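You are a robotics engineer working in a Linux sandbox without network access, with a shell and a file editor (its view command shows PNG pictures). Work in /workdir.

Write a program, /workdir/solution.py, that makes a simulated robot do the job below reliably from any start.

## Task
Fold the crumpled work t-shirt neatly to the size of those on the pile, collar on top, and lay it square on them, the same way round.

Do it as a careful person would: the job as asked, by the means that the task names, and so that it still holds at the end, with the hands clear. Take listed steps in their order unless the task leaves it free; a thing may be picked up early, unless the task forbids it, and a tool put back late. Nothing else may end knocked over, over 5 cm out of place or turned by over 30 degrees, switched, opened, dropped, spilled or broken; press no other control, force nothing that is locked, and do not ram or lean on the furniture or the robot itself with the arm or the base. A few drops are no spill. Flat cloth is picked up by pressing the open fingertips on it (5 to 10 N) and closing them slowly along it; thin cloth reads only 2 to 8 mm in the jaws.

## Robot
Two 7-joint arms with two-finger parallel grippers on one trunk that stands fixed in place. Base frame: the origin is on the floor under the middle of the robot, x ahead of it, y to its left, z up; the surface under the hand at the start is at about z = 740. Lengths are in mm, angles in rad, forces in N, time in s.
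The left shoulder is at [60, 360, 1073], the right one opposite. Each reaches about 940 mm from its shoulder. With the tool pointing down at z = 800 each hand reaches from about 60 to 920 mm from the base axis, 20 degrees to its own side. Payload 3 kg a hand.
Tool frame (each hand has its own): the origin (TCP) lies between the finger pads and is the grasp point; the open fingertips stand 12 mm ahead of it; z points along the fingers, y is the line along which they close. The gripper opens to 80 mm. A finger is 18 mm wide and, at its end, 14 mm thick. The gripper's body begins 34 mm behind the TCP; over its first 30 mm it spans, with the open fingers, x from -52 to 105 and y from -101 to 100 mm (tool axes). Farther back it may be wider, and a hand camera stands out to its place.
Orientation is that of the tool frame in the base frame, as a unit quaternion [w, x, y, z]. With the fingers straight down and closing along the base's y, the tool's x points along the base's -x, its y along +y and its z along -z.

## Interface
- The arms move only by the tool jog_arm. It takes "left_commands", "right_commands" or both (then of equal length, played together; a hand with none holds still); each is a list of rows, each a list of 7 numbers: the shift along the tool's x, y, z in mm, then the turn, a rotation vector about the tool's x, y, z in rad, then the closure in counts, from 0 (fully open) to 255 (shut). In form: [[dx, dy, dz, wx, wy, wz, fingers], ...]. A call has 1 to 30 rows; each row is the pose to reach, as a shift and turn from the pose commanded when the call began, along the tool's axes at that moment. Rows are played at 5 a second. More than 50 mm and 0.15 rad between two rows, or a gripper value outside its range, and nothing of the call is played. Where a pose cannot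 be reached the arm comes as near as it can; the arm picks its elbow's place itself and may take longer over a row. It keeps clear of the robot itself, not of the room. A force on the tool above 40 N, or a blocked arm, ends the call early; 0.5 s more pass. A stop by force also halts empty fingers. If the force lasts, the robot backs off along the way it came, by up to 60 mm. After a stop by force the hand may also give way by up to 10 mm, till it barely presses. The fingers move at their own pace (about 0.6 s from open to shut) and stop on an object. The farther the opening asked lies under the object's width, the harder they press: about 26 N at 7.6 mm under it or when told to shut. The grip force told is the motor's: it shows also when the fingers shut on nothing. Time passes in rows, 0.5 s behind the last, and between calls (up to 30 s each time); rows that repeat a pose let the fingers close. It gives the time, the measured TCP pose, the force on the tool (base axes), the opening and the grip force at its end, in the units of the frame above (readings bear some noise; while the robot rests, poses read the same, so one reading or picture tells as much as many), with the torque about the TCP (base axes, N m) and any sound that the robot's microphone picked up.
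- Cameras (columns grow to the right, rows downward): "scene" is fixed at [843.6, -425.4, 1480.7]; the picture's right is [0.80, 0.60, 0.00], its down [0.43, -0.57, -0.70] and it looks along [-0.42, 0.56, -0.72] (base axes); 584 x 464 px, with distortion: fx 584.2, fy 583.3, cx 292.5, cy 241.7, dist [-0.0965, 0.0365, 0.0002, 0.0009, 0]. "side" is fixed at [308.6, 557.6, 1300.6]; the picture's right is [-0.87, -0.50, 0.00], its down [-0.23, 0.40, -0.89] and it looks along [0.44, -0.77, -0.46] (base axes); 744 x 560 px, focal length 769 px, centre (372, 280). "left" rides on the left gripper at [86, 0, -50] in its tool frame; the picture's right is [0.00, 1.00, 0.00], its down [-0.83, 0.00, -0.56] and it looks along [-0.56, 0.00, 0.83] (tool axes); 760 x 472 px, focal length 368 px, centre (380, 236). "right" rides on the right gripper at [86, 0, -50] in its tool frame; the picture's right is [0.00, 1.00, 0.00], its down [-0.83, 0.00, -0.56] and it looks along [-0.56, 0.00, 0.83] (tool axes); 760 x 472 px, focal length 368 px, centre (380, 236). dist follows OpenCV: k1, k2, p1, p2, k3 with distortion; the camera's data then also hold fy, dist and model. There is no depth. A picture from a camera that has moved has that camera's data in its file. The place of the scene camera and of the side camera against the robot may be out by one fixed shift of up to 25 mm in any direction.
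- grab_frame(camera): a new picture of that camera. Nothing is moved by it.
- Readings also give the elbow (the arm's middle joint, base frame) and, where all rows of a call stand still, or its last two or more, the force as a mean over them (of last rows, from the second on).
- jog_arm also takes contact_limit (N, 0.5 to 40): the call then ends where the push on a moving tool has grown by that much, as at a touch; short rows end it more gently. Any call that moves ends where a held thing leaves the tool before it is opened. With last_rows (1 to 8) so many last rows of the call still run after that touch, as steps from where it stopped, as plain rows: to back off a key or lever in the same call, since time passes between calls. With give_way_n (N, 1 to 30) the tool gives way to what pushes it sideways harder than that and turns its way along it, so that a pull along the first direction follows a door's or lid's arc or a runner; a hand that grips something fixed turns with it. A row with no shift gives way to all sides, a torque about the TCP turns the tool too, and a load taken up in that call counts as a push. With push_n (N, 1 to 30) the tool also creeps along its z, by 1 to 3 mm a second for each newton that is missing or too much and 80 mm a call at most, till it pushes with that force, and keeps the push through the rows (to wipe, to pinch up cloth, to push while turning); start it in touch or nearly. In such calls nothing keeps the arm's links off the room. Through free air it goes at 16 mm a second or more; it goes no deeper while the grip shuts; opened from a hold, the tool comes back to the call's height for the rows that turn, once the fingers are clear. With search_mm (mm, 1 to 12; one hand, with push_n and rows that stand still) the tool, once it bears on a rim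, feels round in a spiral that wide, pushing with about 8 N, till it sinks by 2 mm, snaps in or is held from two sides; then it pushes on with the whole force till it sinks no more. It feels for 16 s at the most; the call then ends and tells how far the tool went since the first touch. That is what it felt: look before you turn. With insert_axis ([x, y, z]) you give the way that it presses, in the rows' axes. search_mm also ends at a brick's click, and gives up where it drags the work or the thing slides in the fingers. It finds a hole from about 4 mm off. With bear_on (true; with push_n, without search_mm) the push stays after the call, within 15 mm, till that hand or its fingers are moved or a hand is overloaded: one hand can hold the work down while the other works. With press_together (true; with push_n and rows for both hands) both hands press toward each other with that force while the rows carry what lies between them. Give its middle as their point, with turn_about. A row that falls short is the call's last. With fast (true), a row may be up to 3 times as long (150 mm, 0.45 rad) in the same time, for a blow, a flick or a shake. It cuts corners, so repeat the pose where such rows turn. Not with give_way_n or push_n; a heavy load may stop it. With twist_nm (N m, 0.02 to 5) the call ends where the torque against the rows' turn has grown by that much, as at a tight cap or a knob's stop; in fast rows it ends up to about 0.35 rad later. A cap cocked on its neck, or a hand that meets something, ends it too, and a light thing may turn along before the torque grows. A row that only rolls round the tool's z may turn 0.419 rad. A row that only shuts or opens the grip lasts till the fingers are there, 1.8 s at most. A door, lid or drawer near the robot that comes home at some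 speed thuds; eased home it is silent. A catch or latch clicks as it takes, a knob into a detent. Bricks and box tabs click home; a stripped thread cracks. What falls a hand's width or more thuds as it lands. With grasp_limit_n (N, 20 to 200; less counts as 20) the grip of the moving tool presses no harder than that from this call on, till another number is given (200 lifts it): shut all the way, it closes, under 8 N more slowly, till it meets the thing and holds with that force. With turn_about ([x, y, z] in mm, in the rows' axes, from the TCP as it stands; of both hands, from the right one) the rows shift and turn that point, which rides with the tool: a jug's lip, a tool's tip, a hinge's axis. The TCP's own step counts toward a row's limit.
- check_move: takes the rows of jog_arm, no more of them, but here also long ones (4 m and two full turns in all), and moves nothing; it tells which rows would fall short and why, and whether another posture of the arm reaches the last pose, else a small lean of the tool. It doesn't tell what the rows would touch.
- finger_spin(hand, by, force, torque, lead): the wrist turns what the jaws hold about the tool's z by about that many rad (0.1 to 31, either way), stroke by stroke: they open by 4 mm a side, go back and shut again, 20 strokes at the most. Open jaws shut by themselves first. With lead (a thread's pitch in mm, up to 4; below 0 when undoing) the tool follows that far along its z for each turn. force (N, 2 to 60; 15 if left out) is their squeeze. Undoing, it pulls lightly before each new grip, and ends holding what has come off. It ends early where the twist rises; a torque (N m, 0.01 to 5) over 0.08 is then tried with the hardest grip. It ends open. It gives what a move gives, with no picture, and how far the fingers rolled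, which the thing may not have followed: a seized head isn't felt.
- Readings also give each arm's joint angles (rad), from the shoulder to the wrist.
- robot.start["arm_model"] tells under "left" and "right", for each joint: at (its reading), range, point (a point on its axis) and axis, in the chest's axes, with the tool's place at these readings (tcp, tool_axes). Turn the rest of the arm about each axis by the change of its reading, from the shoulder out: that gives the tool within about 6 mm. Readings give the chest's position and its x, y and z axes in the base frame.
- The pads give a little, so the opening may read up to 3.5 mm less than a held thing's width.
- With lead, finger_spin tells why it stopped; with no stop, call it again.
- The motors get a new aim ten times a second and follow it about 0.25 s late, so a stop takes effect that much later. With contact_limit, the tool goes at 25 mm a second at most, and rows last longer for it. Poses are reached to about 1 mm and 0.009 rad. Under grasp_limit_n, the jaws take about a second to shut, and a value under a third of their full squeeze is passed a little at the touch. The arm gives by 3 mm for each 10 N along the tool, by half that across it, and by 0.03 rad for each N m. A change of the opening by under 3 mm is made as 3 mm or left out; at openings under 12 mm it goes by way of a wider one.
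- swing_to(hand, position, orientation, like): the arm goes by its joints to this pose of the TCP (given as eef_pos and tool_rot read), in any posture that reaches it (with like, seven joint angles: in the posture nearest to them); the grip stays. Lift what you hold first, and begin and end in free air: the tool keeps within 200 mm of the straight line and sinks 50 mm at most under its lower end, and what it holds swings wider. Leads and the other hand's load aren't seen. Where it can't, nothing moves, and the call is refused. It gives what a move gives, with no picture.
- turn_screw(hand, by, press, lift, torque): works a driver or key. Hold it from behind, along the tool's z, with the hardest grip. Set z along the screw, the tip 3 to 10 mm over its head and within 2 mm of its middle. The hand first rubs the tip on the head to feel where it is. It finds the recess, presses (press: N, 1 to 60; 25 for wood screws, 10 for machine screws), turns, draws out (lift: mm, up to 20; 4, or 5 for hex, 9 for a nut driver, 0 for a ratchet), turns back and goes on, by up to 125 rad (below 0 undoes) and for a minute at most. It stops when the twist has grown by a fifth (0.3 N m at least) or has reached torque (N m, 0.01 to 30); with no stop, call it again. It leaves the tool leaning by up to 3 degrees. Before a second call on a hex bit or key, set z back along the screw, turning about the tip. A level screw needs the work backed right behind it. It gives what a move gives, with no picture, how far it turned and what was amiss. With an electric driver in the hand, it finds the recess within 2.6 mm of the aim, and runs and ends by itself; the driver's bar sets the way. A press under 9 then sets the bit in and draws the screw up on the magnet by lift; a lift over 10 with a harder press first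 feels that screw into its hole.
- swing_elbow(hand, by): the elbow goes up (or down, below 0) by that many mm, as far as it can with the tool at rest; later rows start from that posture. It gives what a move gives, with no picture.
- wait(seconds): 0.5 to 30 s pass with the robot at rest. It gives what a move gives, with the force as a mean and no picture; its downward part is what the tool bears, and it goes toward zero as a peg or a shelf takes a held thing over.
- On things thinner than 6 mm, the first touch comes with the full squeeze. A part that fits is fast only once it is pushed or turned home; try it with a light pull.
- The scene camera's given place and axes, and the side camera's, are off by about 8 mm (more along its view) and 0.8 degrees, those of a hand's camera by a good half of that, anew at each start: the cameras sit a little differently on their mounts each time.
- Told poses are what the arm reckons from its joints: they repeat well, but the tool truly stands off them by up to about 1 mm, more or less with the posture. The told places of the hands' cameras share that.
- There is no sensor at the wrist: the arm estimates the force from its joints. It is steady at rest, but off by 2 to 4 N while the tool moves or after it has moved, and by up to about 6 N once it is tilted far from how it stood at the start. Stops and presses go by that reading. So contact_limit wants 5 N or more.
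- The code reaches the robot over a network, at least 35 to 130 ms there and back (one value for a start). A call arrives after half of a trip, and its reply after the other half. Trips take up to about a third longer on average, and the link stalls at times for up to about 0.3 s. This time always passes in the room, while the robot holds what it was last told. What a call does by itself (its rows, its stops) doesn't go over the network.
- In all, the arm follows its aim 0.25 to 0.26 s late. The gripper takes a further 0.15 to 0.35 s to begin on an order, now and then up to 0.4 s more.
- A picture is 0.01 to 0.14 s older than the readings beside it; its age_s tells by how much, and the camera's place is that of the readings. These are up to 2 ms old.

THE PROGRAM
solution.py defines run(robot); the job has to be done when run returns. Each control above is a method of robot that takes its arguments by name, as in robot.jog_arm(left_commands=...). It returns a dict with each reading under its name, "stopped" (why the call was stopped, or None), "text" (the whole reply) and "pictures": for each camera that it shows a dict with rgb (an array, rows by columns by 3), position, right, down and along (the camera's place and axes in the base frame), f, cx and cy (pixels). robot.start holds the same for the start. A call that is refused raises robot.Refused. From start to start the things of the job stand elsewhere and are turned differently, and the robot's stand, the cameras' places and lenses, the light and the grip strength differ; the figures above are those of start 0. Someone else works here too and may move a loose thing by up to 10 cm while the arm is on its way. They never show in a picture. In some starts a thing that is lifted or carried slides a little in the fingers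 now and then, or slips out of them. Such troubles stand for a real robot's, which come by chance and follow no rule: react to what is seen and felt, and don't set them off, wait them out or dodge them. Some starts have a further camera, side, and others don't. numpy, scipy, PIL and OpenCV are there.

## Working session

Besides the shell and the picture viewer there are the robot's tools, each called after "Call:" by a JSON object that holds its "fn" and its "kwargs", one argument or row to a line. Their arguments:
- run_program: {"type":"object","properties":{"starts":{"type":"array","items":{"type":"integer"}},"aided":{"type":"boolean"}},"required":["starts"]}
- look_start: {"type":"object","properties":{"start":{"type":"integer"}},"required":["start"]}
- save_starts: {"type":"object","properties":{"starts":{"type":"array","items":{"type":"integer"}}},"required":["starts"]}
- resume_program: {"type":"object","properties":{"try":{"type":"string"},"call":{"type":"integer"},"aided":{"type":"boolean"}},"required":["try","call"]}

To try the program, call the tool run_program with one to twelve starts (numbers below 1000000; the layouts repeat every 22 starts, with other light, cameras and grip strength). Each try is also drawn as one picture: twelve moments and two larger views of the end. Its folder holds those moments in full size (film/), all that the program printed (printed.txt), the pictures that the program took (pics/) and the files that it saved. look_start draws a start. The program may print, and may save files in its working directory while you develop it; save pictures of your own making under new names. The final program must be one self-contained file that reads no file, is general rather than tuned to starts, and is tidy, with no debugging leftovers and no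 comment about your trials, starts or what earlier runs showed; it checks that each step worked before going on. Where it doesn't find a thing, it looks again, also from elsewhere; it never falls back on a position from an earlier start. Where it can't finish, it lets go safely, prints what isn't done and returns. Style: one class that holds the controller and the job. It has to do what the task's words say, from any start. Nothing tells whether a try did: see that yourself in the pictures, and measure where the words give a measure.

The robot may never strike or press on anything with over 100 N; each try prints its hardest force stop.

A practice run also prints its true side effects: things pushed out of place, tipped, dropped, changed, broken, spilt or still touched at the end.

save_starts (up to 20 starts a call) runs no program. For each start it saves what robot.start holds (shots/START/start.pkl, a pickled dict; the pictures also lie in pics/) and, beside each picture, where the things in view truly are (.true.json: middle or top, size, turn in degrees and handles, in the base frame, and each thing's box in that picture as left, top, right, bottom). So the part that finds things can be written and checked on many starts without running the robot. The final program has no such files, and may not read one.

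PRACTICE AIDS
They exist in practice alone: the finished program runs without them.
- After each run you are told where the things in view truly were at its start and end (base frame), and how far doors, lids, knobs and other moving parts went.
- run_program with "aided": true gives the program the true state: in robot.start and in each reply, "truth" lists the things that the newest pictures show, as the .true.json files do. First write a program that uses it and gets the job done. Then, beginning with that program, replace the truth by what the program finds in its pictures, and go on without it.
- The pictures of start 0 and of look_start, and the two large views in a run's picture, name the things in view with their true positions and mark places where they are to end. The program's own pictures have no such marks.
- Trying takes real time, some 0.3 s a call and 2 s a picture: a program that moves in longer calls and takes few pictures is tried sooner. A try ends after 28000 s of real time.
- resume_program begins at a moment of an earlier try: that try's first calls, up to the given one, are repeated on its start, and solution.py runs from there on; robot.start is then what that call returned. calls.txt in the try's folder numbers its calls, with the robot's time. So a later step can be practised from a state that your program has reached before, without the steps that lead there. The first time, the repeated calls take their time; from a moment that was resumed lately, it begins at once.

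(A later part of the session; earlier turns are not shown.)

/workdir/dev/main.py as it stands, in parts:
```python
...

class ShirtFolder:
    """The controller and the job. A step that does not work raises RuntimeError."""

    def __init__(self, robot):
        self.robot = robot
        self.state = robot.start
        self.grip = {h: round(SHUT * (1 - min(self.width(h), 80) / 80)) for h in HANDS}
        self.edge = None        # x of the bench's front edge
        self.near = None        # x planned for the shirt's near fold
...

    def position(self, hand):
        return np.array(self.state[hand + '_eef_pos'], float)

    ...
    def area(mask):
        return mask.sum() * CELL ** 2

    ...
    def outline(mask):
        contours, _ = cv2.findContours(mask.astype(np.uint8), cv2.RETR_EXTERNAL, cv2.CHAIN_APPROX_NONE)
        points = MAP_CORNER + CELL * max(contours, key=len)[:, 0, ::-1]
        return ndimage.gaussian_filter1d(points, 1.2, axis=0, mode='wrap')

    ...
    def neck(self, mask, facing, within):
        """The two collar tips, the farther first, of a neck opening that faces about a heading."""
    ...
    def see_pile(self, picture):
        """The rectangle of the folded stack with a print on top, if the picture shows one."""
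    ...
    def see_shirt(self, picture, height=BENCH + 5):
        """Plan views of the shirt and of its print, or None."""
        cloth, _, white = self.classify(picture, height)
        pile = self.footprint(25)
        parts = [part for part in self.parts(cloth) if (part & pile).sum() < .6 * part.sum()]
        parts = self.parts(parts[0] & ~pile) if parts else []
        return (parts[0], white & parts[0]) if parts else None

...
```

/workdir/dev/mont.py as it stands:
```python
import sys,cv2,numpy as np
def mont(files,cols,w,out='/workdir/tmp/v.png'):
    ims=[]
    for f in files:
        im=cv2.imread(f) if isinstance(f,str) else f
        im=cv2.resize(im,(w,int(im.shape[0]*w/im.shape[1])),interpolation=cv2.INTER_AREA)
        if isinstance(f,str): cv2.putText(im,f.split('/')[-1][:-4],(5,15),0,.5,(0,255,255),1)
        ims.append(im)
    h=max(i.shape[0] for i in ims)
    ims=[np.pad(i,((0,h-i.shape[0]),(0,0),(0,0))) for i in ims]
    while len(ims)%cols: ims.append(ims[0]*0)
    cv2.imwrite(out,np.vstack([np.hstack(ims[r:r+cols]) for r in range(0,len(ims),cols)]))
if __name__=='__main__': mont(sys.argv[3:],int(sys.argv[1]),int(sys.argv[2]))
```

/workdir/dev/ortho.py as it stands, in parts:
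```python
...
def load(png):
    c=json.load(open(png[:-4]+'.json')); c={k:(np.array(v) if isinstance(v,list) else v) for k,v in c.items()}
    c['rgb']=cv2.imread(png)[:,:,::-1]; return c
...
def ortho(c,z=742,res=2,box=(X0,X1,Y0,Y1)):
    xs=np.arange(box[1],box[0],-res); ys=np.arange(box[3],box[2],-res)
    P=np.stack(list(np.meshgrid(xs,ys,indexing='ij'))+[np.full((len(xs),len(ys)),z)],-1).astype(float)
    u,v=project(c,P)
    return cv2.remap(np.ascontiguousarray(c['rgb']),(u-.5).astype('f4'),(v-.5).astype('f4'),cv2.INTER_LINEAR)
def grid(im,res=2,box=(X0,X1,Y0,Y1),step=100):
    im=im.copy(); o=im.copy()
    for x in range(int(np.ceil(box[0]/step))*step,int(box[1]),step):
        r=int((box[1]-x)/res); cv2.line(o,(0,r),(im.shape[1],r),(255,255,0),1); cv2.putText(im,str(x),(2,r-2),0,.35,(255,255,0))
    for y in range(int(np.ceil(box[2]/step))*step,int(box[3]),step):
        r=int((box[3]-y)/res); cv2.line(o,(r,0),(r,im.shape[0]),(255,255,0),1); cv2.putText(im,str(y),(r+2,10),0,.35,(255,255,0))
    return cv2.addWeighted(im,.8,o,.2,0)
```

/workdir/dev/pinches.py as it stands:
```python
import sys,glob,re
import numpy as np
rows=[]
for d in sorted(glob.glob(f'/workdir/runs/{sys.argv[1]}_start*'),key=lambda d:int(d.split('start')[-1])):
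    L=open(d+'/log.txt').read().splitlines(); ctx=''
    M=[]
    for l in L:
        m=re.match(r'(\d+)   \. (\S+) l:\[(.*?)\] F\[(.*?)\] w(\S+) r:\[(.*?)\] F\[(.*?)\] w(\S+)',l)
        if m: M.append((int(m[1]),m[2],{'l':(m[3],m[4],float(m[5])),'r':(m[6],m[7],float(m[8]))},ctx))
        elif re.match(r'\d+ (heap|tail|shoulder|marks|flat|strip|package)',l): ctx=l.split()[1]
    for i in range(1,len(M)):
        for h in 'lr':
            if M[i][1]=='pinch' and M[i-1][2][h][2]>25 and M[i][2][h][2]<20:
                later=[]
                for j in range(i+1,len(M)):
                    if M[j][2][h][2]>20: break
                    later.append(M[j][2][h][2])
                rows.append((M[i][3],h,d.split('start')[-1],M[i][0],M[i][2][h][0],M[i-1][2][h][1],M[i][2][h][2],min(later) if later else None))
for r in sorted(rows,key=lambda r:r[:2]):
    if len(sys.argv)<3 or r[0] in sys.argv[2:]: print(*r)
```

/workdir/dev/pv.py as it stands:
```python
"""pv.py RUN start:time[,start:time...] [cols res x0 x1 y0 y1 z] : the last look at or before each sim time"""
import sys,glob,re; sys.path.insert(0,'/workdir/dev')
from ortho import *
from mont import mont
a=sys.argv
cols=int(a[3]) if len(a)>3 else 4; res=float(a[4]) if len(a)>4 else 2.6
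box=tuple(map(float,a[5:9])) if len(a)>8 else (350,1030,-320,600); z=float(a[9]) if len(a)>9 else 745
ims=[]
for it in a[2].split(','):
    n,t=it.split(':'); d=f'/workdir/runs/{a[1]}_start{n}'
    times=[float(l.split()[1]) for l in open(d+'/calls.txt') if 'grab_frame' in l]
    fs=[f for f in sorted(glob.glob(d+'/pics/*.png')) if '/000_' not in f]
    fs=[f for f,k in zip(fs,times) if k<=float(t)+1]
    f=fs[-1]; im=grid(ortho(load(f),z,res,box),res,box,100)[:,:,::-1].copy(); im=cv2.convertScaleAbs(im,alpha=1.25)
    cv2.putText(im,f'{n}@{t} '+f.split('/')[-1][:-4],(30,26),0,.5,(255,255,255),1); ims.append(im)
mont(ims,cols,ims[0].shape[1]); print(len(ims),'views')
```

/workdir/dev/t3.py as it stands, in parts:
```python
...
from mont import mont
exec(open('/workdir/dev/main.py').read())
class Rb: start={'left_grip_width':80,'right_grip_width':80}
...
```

View /workdir/tmp/v.png

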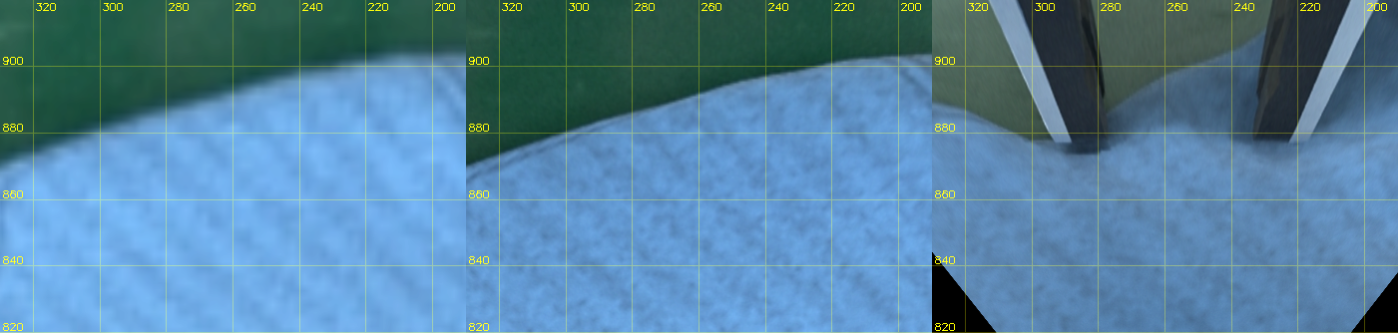

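```bash
cd /workdir && python3 dev/pv.py 045 17:422,18:364,19:249,22:401,23:151,15:350,16:263,17:267,19:351,21:281,15:398,17:320,19:398,16:311,21:324 5 2.6 350 1030 -320 640
```

```text
15 views
```

View /workdir/tmp/v.png

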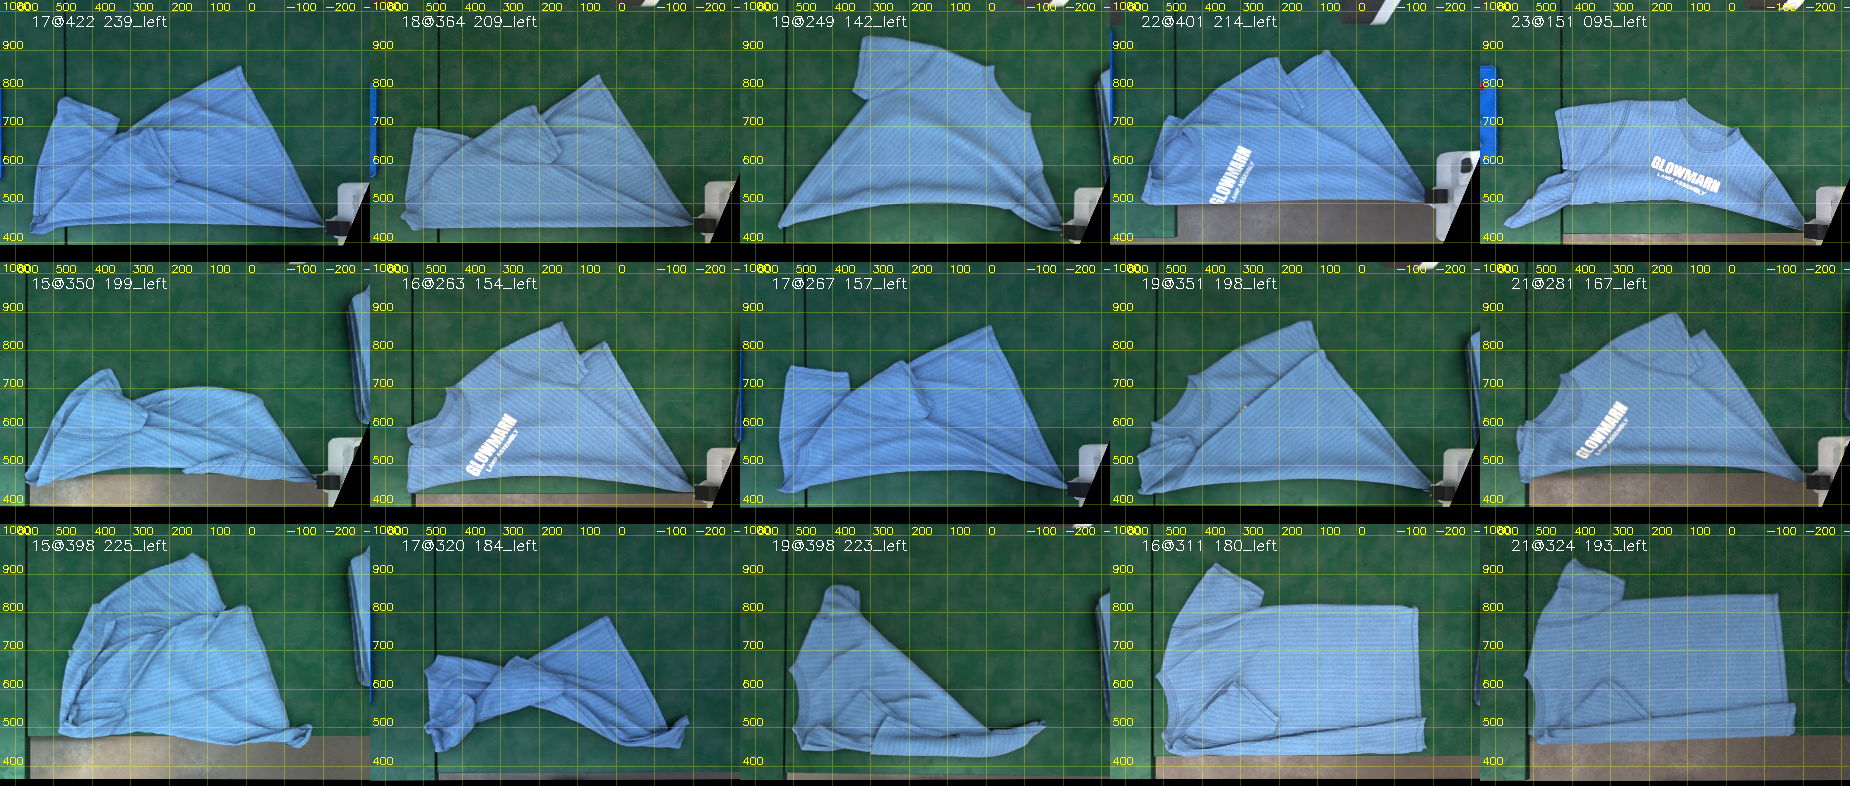

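```bash
cd /workdir && cat > dev/outl.py <<'E'
"""collect outlines with the truth's neck from runs"""
import sys,glob,re,pickle; sys.path.insert(0,'/workdir/dev')
import numpy as np
from ortho import load
G={}; exec(open('/workdir/dev/main.py').read(),G); S=G['ShirtFolder']
out=[]
for run in sys.argv[1:]:
  for d in sorted(glob.glob(f'/workdir/runs/{run}_start*')):
    fs=[f for f in sorted(glob.glob(d+'/pics/*.png')) if '/000_' not in f]
    T={}
    for l in open(d+'/log.txt'):
        m=re.match(r'(\d+)   T (\d+) .* neck \[(\S+) (\S+) (\S+)\] open (\S+)',l)
        if m: T[int(m[2])-1]=(int(m[1]),np.array([float(m[3]),float(m[4])]),float(m[6]))
    s=S.__new__(S); s.loaded=False; s.pile=None
    for k,f in enumerate(fs):
        p=load(f)
        if s.pile is None: s.pile=s.see_pile(p); continue
        if p['position'][2]<1200 or k not in T: continue
        seen=s.see_shirt(p)
        if seen: out.append(dict(f=f,name=d.split('/')[-1].replace('_start','/')+f'@{T[k][0]}',pts=s.outline(seen[0]),neck=T[k][1],open=T[k][2],area=s.area(seen[0]),white=s.area(seen[1])))
pickle.dump(out,open('/workdir/tmp/outl.pkl','wb')); print(len(out))
E
python3 dev/outl.py 044 045; python3 - <<'E'
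import pickle,numpy as np
O=pickle.load(open('/workdir/tmp/outl.pkl','rb'))
def resample(p,step=5.):
    s=np.concatenate([[0],np.cumsum(np.linalg.norm(np.diff(np.vstack([p,p[:1]]),axis=0),axis=1))]); t=np.arange(0,s[-1],step)
    z=np.append(p[:,0]+1j*p[:,1],p[0,0]+1j*p[0,1]); return np.interp(t,s,z)
for o in O:
    if o['name'] in('045/18@188','045/16@403','045/21@411','045/23@340','045/20@370'):
        z=resample(o['pts']); n=o['neck'][0]+1j*o['neck'][1]
        near=np.where(abs(z-n-75)<40)[0]; i=near[np.argmax(z[near].imag)]
        print(o['name'],[(int(round((z[(i+k)%len(z)]-z[i]).real)),int(round((z[(i+k)%len(z)]-z[i]).imag))) for k in (-56,-40,-28,-20,-12,-6,-3,0,3,6,10,16,22,29,32)])
E
```

```text
127
045/16@403 [(235, -144), (174, -93), (124, -59), (87, -44), (50, -29), (22, -19), (9, -12), (0, 0), (-14, -5), (-28, -11), (-46, -17), (-76, -21), (-106, -19), (-139, -10), (-152, -2)]
045/18@188 [(243, -133), (175, -92), (126, -58), (89, -43), (52, -29), (24, -17), (12, -9), (0, 0), (-13, -7), (-27, -13), (-45, -21), (-75, -25), (-105, -25), (-137, -11), (-151, -7)]
045/20@370 [(248, -125), (180, -82), (128, -54), (91, -39), (54, -24), (25, -15), (13, -7), (0, 0), (-12, -8), (-26, -15), (-45, -20), (-74, -25), (-104, -25), (-137, -12), (-149, -7)]
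045/21@411 [(237, -136), (177, -85), (128, -51), (91, -38), (52, -26), (25, -15), (11, -9), (0, 0), (-15, -2), (-29, -8), (-48, -13), (-78, -14), (-108, -12), (-141, -2), (-153, 4)]
045/23@340 [(240, -135), (176, -88), (127, -56), (90, -41), (52, -27), (24, -16), (12, -7), (0, 0), (-14, -6), (-28, -11), (-47, -15), (-77, -16), (-107, -13), (-140, -2), (-153, 5)]
```

```bash
cd /workdir && cat > dev/t4.py <<'E'
import pickle,numpy as np,sys
O=pickle.load(open('/workdir/tmp/outl.pkl','rb'))
def resample(p,step=2.5):
    s=np.concatenate([[0],np.cumsum(np.linalg.norm(np.diff(np.vstack([p,p[:1]]),axis=0),axis=1))]); t=np.arange(0,s[-1],step)
    z=np.append(p[:,0]+1j*p[:,1],p[0,0]+1j*p[0,1]); return np.interp(t,s,z)
K=np.array([-140,-100,-60,-30,-15,0,15,30,50,80,110,145,160]); Z=np.array([127-56j,90-41j,52-27j,24-16j,11-9j,0,-14-6j,-28-11j,-46-17j,-76-20j,-106-18j,-139-7j,-152])
def match(z,a,b):
    ks=np.arange(int(a/2.5),int(b/2.5)+1); t=np.interp(ks*2.5,K,Z); tm=t.mean(); t=t-tm
    w=z[(np.arange(len(z))[:,None]+ks)%len(z)]; m=w.mean(1); w=w-m[:,None]
    r=w@t.conj(); r/=abs(r); e=np.sqrt((abs(w-r[:,None]*t)**2).mean(1))
    return e,np.degrees(np.angle(r)),m+r*(-76-20j-tm)
for a,b in ((-120,80),(-100,60),(-130,110),(-130,50)):
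    res=[]
    for o in O:
        z=resample(o['pts']); e,ang,neck=match(z,a,b); ok=(ang>-75)&(ang<30); d=abs(neck-o['neck'][0]-1j*o['neck'][1])
        true=e[ok&(d<30)].min(initial=99); false=e[ok&(d>=30)].min(initial=99); res.append((true,false,o['name']))
    print(a,b,'true',np.round(sorted(r[0] for r in res if r[0]<4.5),1).tolist()); print('   false',[(round(r[1],1),r[2]) for r in sorted(res,key=lambda r:r[1])[:8]])
E
python3 dev/t4.py
```

```text
-120 80 true [0.7, 0.9, 1.0, 1.0, 1.1, 1.1, 1.1, 1.2, 1.2, 1.2, 1.2, 1.2, 1.3, 1.3, 1.3, 1.3, 1.3, 1.3, 1.3, 1.4, 1.4, 1.4, 1.4, 1.4, 1.5, 1.6, 1.6, 1.6, 1.6, 1.6, 1.6, 1.7, 1.7, 1.8, 1.9, 2.0, 2.0, 2.1, 2.2, 2.2, 2.2, 2.3, 2.3, 2.4, 2.4, 2.4, 2.5, 2.5, 2.5, 2.5, 2.8, 2.8, 2.8, 3.6, 3.7, 3.7, 3.9, 4.4]
   false [(np.float64(2.0), '045/12@99'), (np.float64(2.0), '044/8@96'), (np.float64(2.1), '045/12@286'), (np.float64(2.1), '045/21@103'), (np.float64(2.1), '045/16@175'), (np.float64(2.2), '045/16@167'), (np.float64(2.3), '045/17@96'), (np.float64(2.3), '044/4@81')]
-100 60 true [0.7, 0.8, 0.9, 0.9, 0.9, 1.0, 1.0, 1.1, 1.1, 1.1, 1.1, 1.1, 1.2, 1.2, 1.2, 1.2, 1.2, 1.2, 1.2, 1.2, 1.3, 1.3, 1.3, 1.3, 1.3, 1.3, 1.3, 1.4, 1.4, 1.4, 1.4, 1.4, 1.5, 1.6, 1.7, 1.8, 1.8, 1.8, 1.8, 1.8, 1.9, 1.9, 1.9, 2.0, 2.0, 2.0, 2.0, 2.1, 2.1, 2.1, 2.2, 2.5, 2.5, 2.6, 2.8, 2.8, 2.8, 2.9, 3.1, 4.1, 4.3, 4.3]
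   false [(np.float64(1.0), '045/21@161'), (np.float64(1.1), '045/21@169'), (np.float64(1.2), '045/12@286'), (np.float64(1.2), '044/8@96'), (np.float64(1.3), '045/12@99'), (np.float64(1.4), '045/21@103'), (np.float64(1.5), '045/22@142'), (np.float64(1.5), '045/13@107')]
-130 110 true [0.9, 1.1, 1.1, 1.1, 1.1, 1.1, 1.1, 1.2, 1.2, 1.3, 1.3, 1.3, 1.4, 1.4, 1.4, 1.4, 1.4, 1.4, 1.4, 1.4, 1.5, 1.5, 1.5, 1.5, 1.6, 1.7, 1.7, 1.7, 1.8, 1.8, 1.9, 2.0, 2.1, 2.1, 2.1, 2.2, 2.3, 2.3, 2.4, 2.5, 2.5, 2.6, 2.6, 2.8, 2.8, 2.8, 2.8, 3.0, 3.1, 3.3, 3.6, 3.7, 3.8, 4.3, 4.3, 4.4, 4.5]
   false [(np.float64(2.6), '045/20@413'), (np.float64(2.6), '044/8@96'), (np.float64(2.7), '045/21@103'), (np.float64(2.9), '045/12@99'), (np.float64(2.9), '045/17@96'), (np.float64(3.0), '044/4@81'), (np.float64(3.1), '045/13@107'), (np.float64(3.1), '044/11@91')]
-130 50 true [0.6, 0.8, 0.8, 0.9, 0.9, 1.0, 1.0, 1.0, 1.1, 1.1, 1.1, 1.2, 1.2, 1.2, 1.2, 1.2, 1.3, 1.3, 1.3, 1.3, 1.3, 1.3, 1.3, 1.3, 1.3, 1.4, 1.4, 1.4, 1.4, 1.5, 1.5, 1.6, 1.6, 1.6, 1.6, 1.6, 1.7, 1.7, 1.7, 1.8, 1.8, 1.9, 1.9, 2.0, 2.0, 2.0, 2.0, 2.1, 2.1, 2.2, 2.2, 2.4, 2.5, 2.6, 2.6, 2.8, 2.9, 3.0, 3.4, 3.4, 3.8, 3.9]
   false [(np.float64(1.4), '045/15@149'), (np.float64(1.5), '044/0@85'), (np.float64(1.6), '045/16@167'), (np.float64(1.6), '045/21@161'), (np.float64(1.7), '045/16@175'), (np.float64(1.8), '045/21@169'), (np.float64(2.1), '045/15@252'), (np.float64(2.3), '045/18@374')]
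```

```bash
cd /workdir && python3 - <<'E'
s=open('dev/t4.py').read(); exec(s[:s.index('for a,b in')])
for a,b,th in ((-120,70,3.),):
  for o in O:
    z=resample(o['pts']); e,ang,neck=match(z,a,b); ok=(ang>-75)&(ang<30)&(e<th)&(e<=np.roll(e,1))&(e<=np.roll(e,-1)); d=abs(neck-o['neck'][0]-1j*o['neck'][1])
    I=np.where(ok)[0]; I=sorted(I,key=lambda i:-(neck[i].real-neck[i].imag))
    if I and (d[I[0]]>14 or e[I[0]]>2.2) or not I and o['open']>.5: print(o['name'],o['open'],[(round(e[i],1),int(ang[i]),int(d[i])) for i in I])
E
```

```text
044/0@85 0.54 []
044/0@130 0.54 []
044/10@89 0.5 [(np.float64(2.0), -44, 15)]
044/2@93 0.6 [(np.float64(1.4), -49, 14)]
044/5@86 0.55 []
045/12@99 0.57 [(np.float64(2.4), -49, 6), (np.float64(2.0), -34, 156)]
045/12@147 0.18 [(np.float64(2.4), -59, 274)]
045/12@286 0.55 [(np.float64(2.1), -33, 157)]
045/12@344 0.63 [(np.float64(2.6), 12, 127)]
045/12@386 0.68 []
045/14@225 0.12 [(np.float64(2.9), -5, 169)]
045/15@149 0.73 [(np.float64(2.3), -71, 179), (np.float64(1.4), -10, 1)]
045/15@252 0.67 [(np.float64(2.2), -46, 93)]
045/15@398 0.6 [(np.float64(2.4), -33, 17)]
045/15@406 0.6 [(np.float64(2.5), -33, 17)]
045/16@108 0.53 [(np.float64(2.5), -54, 15), (np.float64(2.7), -32, 158)]
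045/16@167 0.65 [(np.float64(1.7), 12, 108)]
045/16@175 0.65 [(np.float64(1.8), 12, 106)]
045/16@363 0.74 [(np.float64(2.4), 1, 18)]
045/17@161 0.26 [(np.float64(3.0), -65, 83)]
045/17@267 0.58 []
045/17@422 0.61 []
045/18@100 0.62 []
045/18@148 0.75 [(np.float64(2.1), 2, 15)]
045/18@250 0.49 [(np.float64(2.7), -65, 79)]
045/18@268 0.49 [(np.float64(2.8), -65, 80)]
045/18@364 0.59 []
045/18@374 0.59 []
045/19@106 0.56 [(np.float64(2.7), -46, 11), (np.float64(2.3), -31, 150)]
045/19@154 0.16 [(np.float64(2.7), -39, 285)]
045/19@249 0.61 []
045/19@259 0.61 []
045/19@398 0.41 [(np.float64(2.3), -1, 11)]
045/20@97 0.59 [(np.float64(2.2), -45, 20), (np.float64(3.0), -33, 150)]
045/20@267 0.58 [(np.float64(1.9), -48, 16), (np.float64(2.7), -35, 148)]
045/20@328 0.67 [(np.float64(2.4), 3, 7)]
045/20@413 0.71 [(np.float64(1.9), 2, 21)]
045/21@161 0.71 [(np.float64(1.7), 19, 121)]
045/21@169 0.71 [(np.float64(1.9), 19, 123)]
045/21@190 0.58 []
045/22@307 0.67 [(np.float64(2.7), -43, 104), (np.float64(2.7), -2, 7)]
045/22@401 0.58 []
045/22@410 0.58 []
045/23@254 0.59 [(np.float64(2.9), -33, 159)]
045/23@300 0.74 [(np.float64(2.4), 0, 7), (np.float64(2.2), 19, 134)]
```

```bash
cd /workdir && python3 dev/pv.py 045 16:167,21:161,18:148,12:344,20:328,23:300 3 1.0 400 800 150 600; for n in 16 21 18; do awk '$1>=130 && $1<=168' runs/045_start$n/log.txt | grep -E 'pull|lay_by|lift' | cut -c1-120; echo; done
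```

```text
6 views
137   . lift_by_side l:[641 377 1365] F[0, 1, -2] w2.2 r:[641 -179 1384] F[-1, 2, -2] w2.8 
140 pull 575 0.15
142 pull 595 0.45
145 pull 615 0.9
148 pull 635 1
150   . lay_by_side l:[939 455 1293] F[0, 1, -2] w2.2 r:[939 -183 1309] F[-2, 2, -3] w2.8 
155   . lay_by_side l:[442 453 774] F[2, 0, 0] w2.2 r:[373 -183 772] F[1, 1, -1] w2.8 
158   . lay_by_side l:[482 455 772] F[1, 0, 0] w1.9 r:[517 -182 773] F[-1, 1, 0] w2.8 

130   . lift_by_side l:[641 377 1366] F[1, 0, 1] w1.8 r:[640 -182 1384] F[-1, 0, -3] w3.0 
133 pull 579 -0.65
136 pull 599 -0.2
138 pull 618 0.45
140 pull 638 1
143   . lay_by_side l:[940 457 1289] F[2, -1, 3] w1.8 r:[941 -182 1304] F[0, 2, -1] w3.0 
148   . lay_by_side l:[467 458 774] F[0, -2, 0] w1.8 r:[394 -183 774] F[2, 4, 0] w3.0 
152   . lay_by_side l:[505 456 773] F[-1, -1, -1] w1.8 r:[561 -181 773] F[0, 1, -2] w3.0 

130   . lay_by_side l:[938 455 1292] F[3, -5, 0] w2.4 r:[939 -183 1308] F[-2, -1, -1] w2.9 
135   . lay_by_side l:[442 455 774] F[2, -2, -2] w2.4 r:[369 -182 776] F[1, 1, -1] w2.6 
138   . lay_by_side l:[482 454 773] F[0, 0, 1] w2.2 r:[517 -181 772] F[-1, 0, 0] w2.6 
167   . lift_by_side l:[640 425 1366] F[1, -3, -1] w2.6 r:[639 -179 1380] F[-1, 0, -2] w3.1 
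```

View /workdir/tmp/v.png

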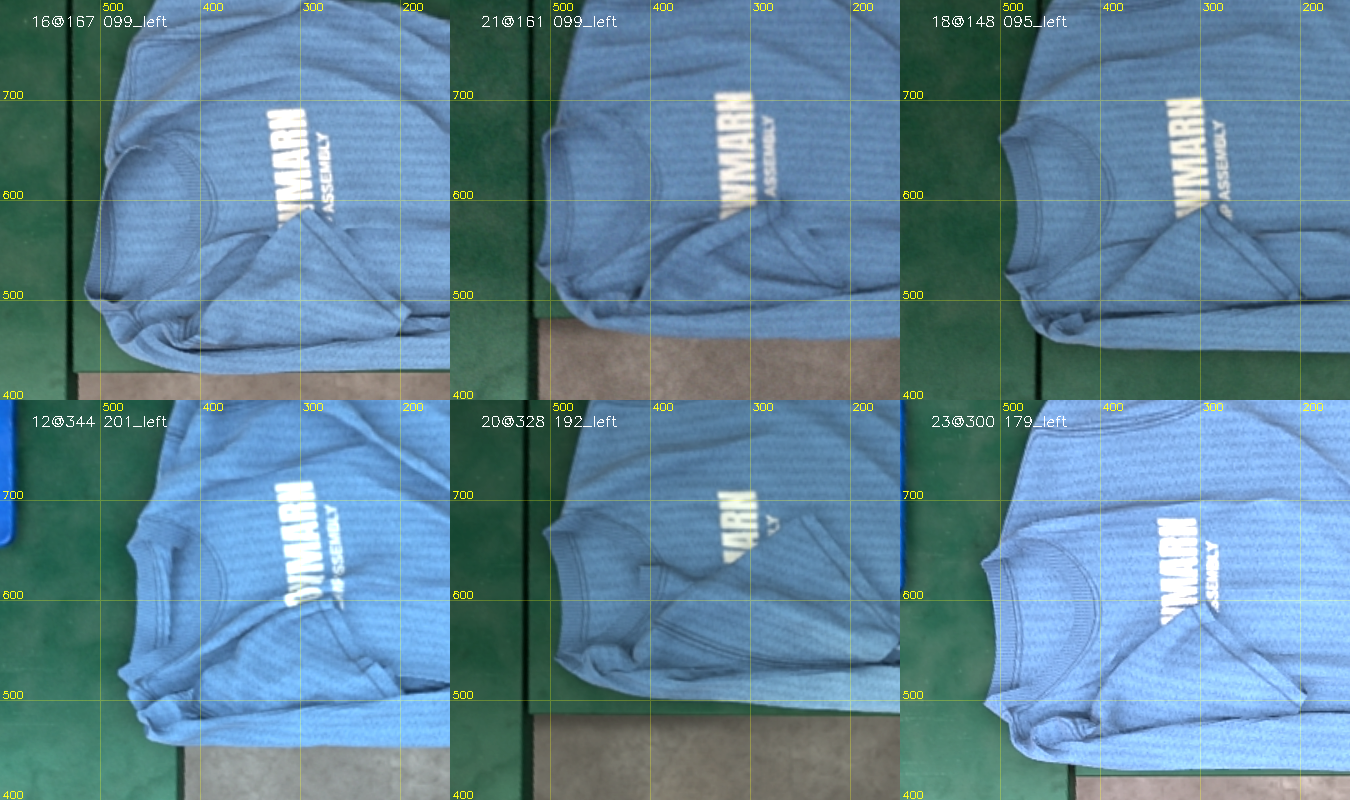

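```bash
cd /workdir && for n in 13 14 15 18 21 22 23; do echo "== $n"; grep -v ' T ' runs/045_start$n/log.txt | grep -B2 -E '^[0-9]+   \. .*stopped' | cut -c1-175; done; python3 dev/pinches.py 045 heap tail | awk '{k=$1" "$2; a[k]=a[k]" "$(NF-1)"/"$NF} END{for(k in a) print k":"a[k]}'
```

```text
== 13
372 push [205 [right 93 [0 0] [652 -603] [-0.01 1] 205]]
377   . push_once l:[400 540 1150] F[-1, -1, 0] w79.8 r:[652 -631 769] F[0, 1, 1] w80.2 
379   . push_once l:[400 540 1150] F[-1, 0, 0] w79.8 r:[652 -566 772] F[1, -1, 0] w80.2 stopped in row 8 (right hand): the force on the tool passed its limit at 40 N (the read
== 14
65 tail left [644 186] [643 173]
68   . pinch l:[643 175 760] F[0, 1, -2] w36.0 r:[626 -218 1248] F[-2, 2, -1] w5.0 
70   . pinch l:[643 174 753] F[0, 1, 1] w36.0 r:[626 -218 1248] F[-2, 1, -2] w5.0 stopped in row 4 (left hand): the force on the tool passed its limit at 40 N (the readings ar
--
147   . pinch l:[743 232 766] F[2, 0, 5] w49.8 r:[400 -540 1150] F[0, 0, 0] w79.6 
148   . pinch l:[743 231 765] F[1, 1, 6] w49.8 r:[400 -540 1150] F[0, 0, 0] w79.6 
150   . pinch l:[746 232 766] F[1, 1, 3] w24.0 r:[400 -540 1150] F[0, 0, 1] w79.6 stopped in row 1 (left hand): the held thing left the tool; the commanded pose is now the mea
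== 15
61   . pinch l:[563 256 760] F[1, -1, 0] w36.7 r:[569 -217 1250] F[-1, 1, 0] w3.2 
64   . pinch l:[563 256 754] F[0, -1, 2] w36.1 r:[569 -218 1250] F[0, 1, 0] w3.2 
65   . pinch l:[562 256 754] F[1, 0, 1] w16.6 r:[569 -217 1250] F[-1, 2, 1] w3.2 stopped in row 1 (left hand): the force on the tool passed its limit at 40 N (the readings are
--
214   . pinch l:[783 453 760] F[0, 0, 0] w39.9 r:[842 -134 761] F[0, -1, 0] w40.0 
215   . pinch l:[784 454 753] F[-4, -2, 8] w39.6 r:[843 -134 756] F[-2, -1, 5] w40.0 
216   . pinch l:[785 454 753] F[-2, 0, 3] w30.9 r:[844 -132 756] F[-1, 1, 2] w20.2 stopped in row 1 (left hand): the force on the tool passed its limit at 40 N (the readings a
--
410   . pinch l:[487 -143 764] F[0, 0, -2] w49.7 r:[400 -540 1150] F[-1, -1, 0] w79.6 
411   . pinch l:[488 -144 753] F[-1, 4, 6] w49.4 r:[400 -540 1150] F[-1, -1, 0] w79.6 
413   . pinch l:[487 -146 753] F[-7, 0, 0] w15.2 r:[400 -540 1150] F[-1, 0, 1] w79.6 stopped in row 2 (left hand): the force on the tool passed its limit at 40 N (the readings
== 18
214   . pinch l:[777 403 759] F[0, -1, 0] w40.1 r:[800 -192 761] F[0, -1, 1] w40.1 
215   . pinch l:[778 404 754] F[-1, -2, 8] w40.1 r:[800 -192 755] F[-3, -1, 5] w39.8 
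216   . pinch l:[778 403 754] F[-1, -1, 1] w24.0 r:[801 -190 755] F[0, 0, 1] w20.9 stopped in row 1 (left hand): the force on the tool passed its limit at 40 N (the readings a
== 21
175   . pinch l:[540 485 758] F[-1, -1, 1] w49.7 r:[400 -540 1150] F[-1, 0, -4] w80.0 
178   . pinch l:[541 486 757] F[-1, -1, 6] w1.6 r:[400 -540 1150] F[-1, 0, -4] w80.0 
181   . hang_and_trail l:[557 357 1126] F[1, 0, 1] w0.0 r:[400 -540 1150] F[0, 0, -3] w80.0 stopped in row 11 (left hand): the held thing left the tool; the commanded pose is 
== 22
295   . pinch l:[823 436 753] F[-1, -3, 7] w0.0 r:[855 -128 756] F[-4, 0, 8] w3.5 
295 missed [left]
297   . pinch l:[823 436 753] F[0, -2, 0] w34.7 r:[855 -128 757] F[0, 0, 2] w3.5 stopped in row 1 (left hand): the force on the tool passed its limit at 40 N (the readings are
== 23
37   . pinch l:[570 401 1251] F[0, -2, -1] w6.7 r:[528 180 755] F[-4, -4, 6] w36.1 
44   . pinch l:[570 401 1251] F[0, -2, -1] w6.7 r:[529 182 755] F[0, -4, 6] w8.3 
45   . untangle l:[571 401 1251] F[0, -1, 0] w6.7 r:[528 181 861] F[1, 1, -1] w0.0 stopped in row 3 (right hand): the held thing left the tool; the commanded pose is now the m
tail l: 2.1/1.8 3.7/3.0 3.0/3.0 0.0/None 0.0/None 0.0/None 16.6/3.8 3.5/3.2 2.5/2.5 2.5/2.2 3.2/2.4 3.6/3.2 3.2/2.8 2.4/2.4 7.7/4.3 2.7/2.6 2.7/2.6 3.8/3.5 3.2/3.2 2.2/2.0 2.1/2.1 2.1/2.1 3.5/3.1 2.3/2.0 2.6/2.6 3.6/3.3
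heap l: 7.6/6.9 8.1/5.1 5.3/4.6 7.2/6.5 5.3/3.4 9.9/8.7 9.1/7.2 6.8/3.4 6.8/5.0 8.6/7.2 7.4/6.6 4.2/3.0 15.2/3.2 7.4/6.8 1.9/1.9 8.4/8.0 6.8/2.8 2.4/2.4 7.9/7.0 2.4/2.4 2.4/2.4 8.3/7.4 6.7/4.0 7.4/4.2 2.6/2.6 6.6/6.1 7.1/5.1 5.3/3.4 8.5/7.6 1.6/0.0 4.6/3.0 7.0/6.6 3.5/2.3 4.3/None 7.4/6.5 6.2/5.3 6.6/4.4
tail r: 3.2/3.0 2.8/2.3 3.8/3.4 3.0/3.0 6.0/4.8 3.4/2.7 2.3/2.3 3.4/2.8 3.1/2.8 3.2/2.8 4.0/3.6 3.2/2.8 3.4/2.6 2.4/2.2 2.4/2.4 2.9/2.7 8.6/3.5 2.6/1.9 3.7/3.2 4.2/4.1 3.9/3.0 2.1/1.8 3.1/2.7 3.5/2.0 8.3/0.0 3.6/3.3 4.3/4.1
```

```bash
cd /workdir && tail -22 runs/045_start14/log.txt | cut -c1-260; ls runs/045_start13/film; python3 dev/mont.py 2 760 $(ls runs/045_start13/film/* | tail -2) $(ls runs/045_start14/film/* | tail -2)
```

```text
231 push [173 [right 89 [12.9 -5.45] [811 -677] [0.02 1] 305]]
236   . push_once l:[400 540 1150] F[0, 0, 0] w80.0 r:[809 -704 769] F[0, 0, -1] w80.0 
242   . push_once l:[400 540 1150] F[0, 1, -1] w80.0 r:[812 -370 768] F[-2, -3, -2] w80.0 
244   . push_once l:[400 540 1150] F[1, 1, -2] w80.0 r:[814 -400 901] F[0, 0, -2] w80.0 
247   T 16 [[747 186 741] [736 155 758] [655 208 751] [779 148 745]] neck [754 87 748] open 0.12 top 873 box [[820 75 749] [704 226 774] [585 151 771] [676 11 806]]
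247 pile [[875 -230] -24 174 160]
Traceback (most recent call last):
  File "solution.py", line 840, in run
    try: plan(d); print('ok',round(d.state['clock']),round(time.time()-d.t0))
         ~~~~^^^
  File "solution.py", line 844, in plan
    def plan(d): d.run()
                 ~~~~~^^
  File "solution.py", line 801, in run
    self.stack()
    ~~~~~~~~~~^^
  File "solution.py", line 786, in stack
    self.fetch_pile(self.measure_package())
    ~~~~~~~~~~~~~~~^^^^^^^^^^^^^^^^^^^^^^^^
  File "solution.py", line 722, in fetch_pile
    raise RuntimeError('the pile did not slide within reach of both hands')
RuntimeError: the pile did not slide within reach of both hands
00_0s.png
01_24s.png
02_45s.png
03_67s.png
04_90s.png
05_113s.png
06_143s.png
07_170s.png
08_214s.png
09_266s.png
10_320s.png
11_379s.png
```

View /workdir/tmp/v.png

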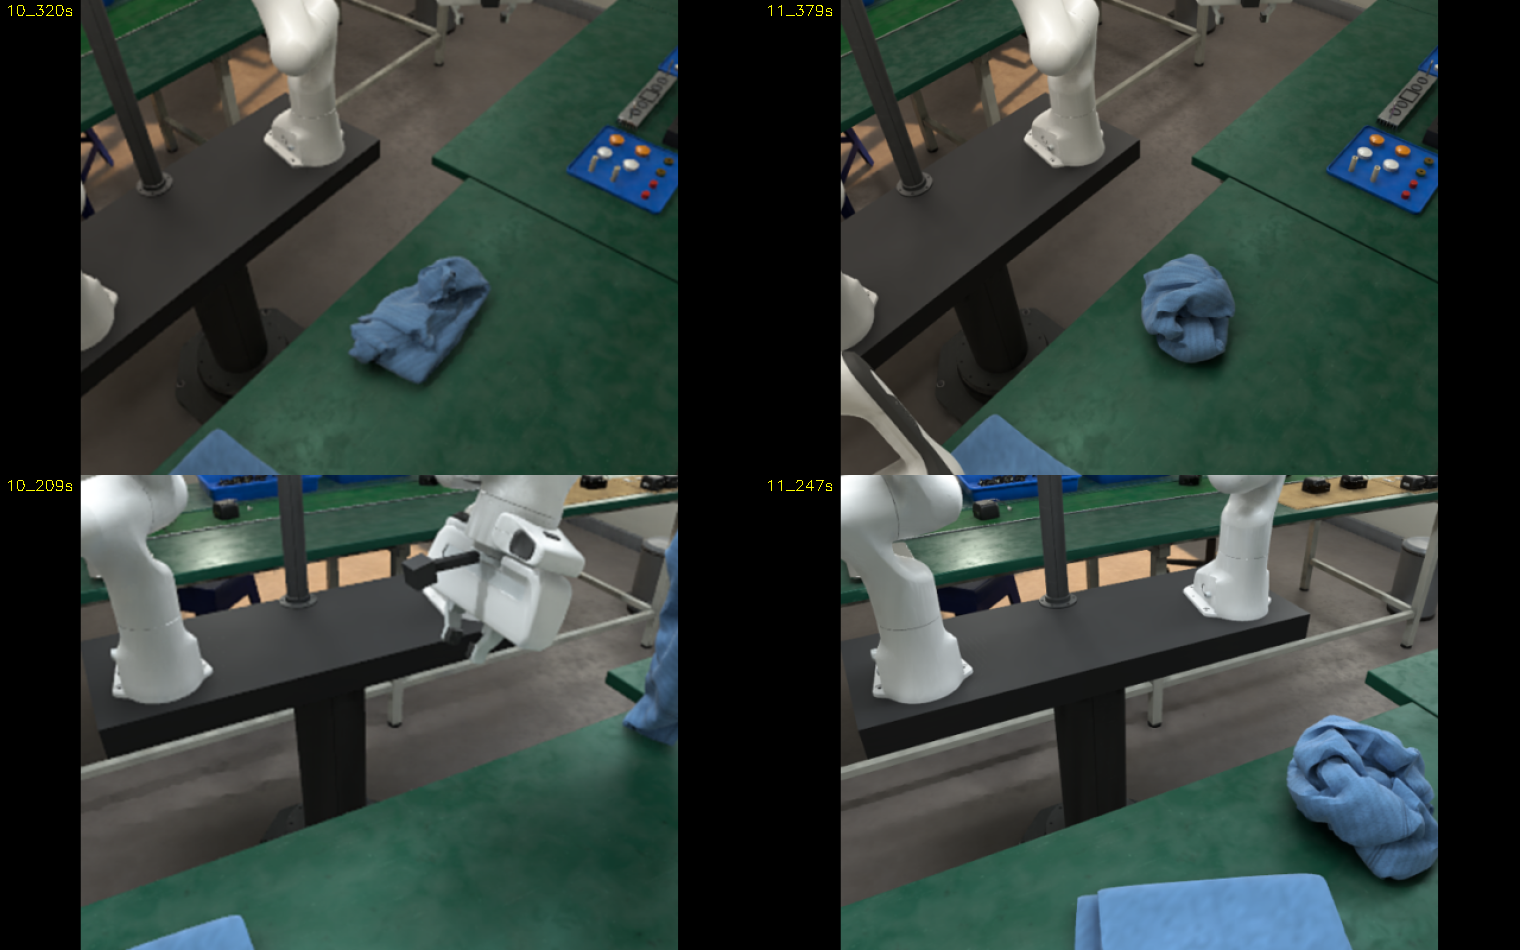

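```bash
cd /workdir && python3 - <<'E'
import sys,glob; sys.path.insert(0,'dev')
from ortho import *; from mont import mont
fs=[f for f in sorted(glob.glob('runs/045_start14/pics/*.png')) if '/000' not in f]
ims=[]
for f,box in ((fs[0],(560,1120,-780,-220)),(fs[-1],(560,1120,-500,60))):
    ims.append(grid(ortho(load(f),779,1,box),1,box,100)[:,:,::-1].copy())
mont([cv2.convertScaleAbs(i,alpha=1.3) for i in ims],2,560)
E
cat runs/040_start1/printed.txt | cut -c1-400 | tail -14; cat runs/039_start1/printed.txt | cut -c1-600 | tail -8
```

```text
right_tool_rot: [0.0, 0.02, 1.0, 0.0]
right_ft_force: [-3.2, 0.6, 4.4]
right_wrist_torque: [-0.27, -0.09, -0.13]
right_grip_width: 80.0
right_grasp_force: 0.1
right_joint angles: [-0.178, 0.757, -0.066, 1.717, 0.075, 0.67, -0.244]
right_elbow: [332.1, -414.0, 1246.0]
right joints allow a turn about the tool's z of: [2.793, -3.84]
chest position: [0.0, 0.2, 1072.9]
chest axes: [[1.0, 0.0, 0.0001], [0.0, 1.0, -0.0001], [-0.0001, 0.0001, 1.0]]
stops so far: 2, the hardest at 40 N
stopped in row 3 (right hand): the force on the tool passed its limit at 40 N (the readings are from after the stop); the commanded pose is now the measured one
[10.0 real 9] off stop=None l:[665.2, 174.2, 1014.6] F[-0.1, 0.7, -0.8] w80.0 r:[478.5, -299.7, 1197.4] F[-0.3, -0.2, -0.2] w80.0
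[{'name': 'blue work t-shirt', 'centre': [597.0, -1.0, 752.0], 'corners': [[722.0, 208.0, 742.0], [565.0, 285.0, 758.0], [469.0, -231.0, 750.0], [681.0, -240.0, 753.0]], 'top_z': 792.0, 'own_corners': [[538.0, -256.0, 741.0], [691.0, -136.0, 742.0], [669.0, 151.0, 744.0], [567.0, -210.0, 741.0]], 'lies_open': 0.33, 'neck': [706.0, 130.0, 742.0]}]
[240.2 real 62] up stop=None l:[672.3, 180.6, 1165.3] F[0.8, 1.2, -2.6] w3.4 r:[459.4, 79.1, 1167.5] F[-0.7, 0.5, -0.8] w5.5
   truth side [[670.0, 195.0, 893.0], [483.0, 122.0, 940.0], [519.0, 93.0, 866.0], [597.0, 155.0, 835.0]] [584.0, 135.0, 762.0] 0.08 1174.0
[245.0 real 89] turn stop=None l:[850.4, 120.3, 1190.6] F[0.2, 0.8, -2.2] w3.2 r:[849.6, -118.1, 1192.9] F[-0.3, -1.2, -1.2] w5.3
   truth side [[847.0, 132.0, 919.0], [837.0, -88.0, 953.0], [876.0, -64.0, 884.0], [840.0, 48.0, 861.0]] [851.0, 18.0, 793.0] 0.08 1198.0
[250.7 real 127] lay stop=None l:[482.7, 119.2, 773.6] F[1.3, -0.2, -1.0] w3.1 r:[480.5, -119.3, 775.3] F[2.4, 0.1, 2.2] w5.5
[252.6 real 137] let go stop=None l:[481.7, 118.6, 852.8] F[-0.2, -1.0, -2.2] w36.1 r:[480.9, -120.0, 854.9] F[0.0, 0.0, -0.4] w36.4
[256.6 real 140] look stop=None l:[430.8, 479.3, 1151.1] F[0.4, 0.0, -2.5] w80.0 r:[500.4, 0.6, 1329.9] F[-0.9, -0.3, -0.9] w80.0
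   truth right [[719.0, 129.0, 747.0], [666.0, -96.0, 758.0], [766.0, -72.0, 762.0], [791.0, 49.0, 750.0]] [854.0, 4.0, 750.0] 0.34 786.0
```

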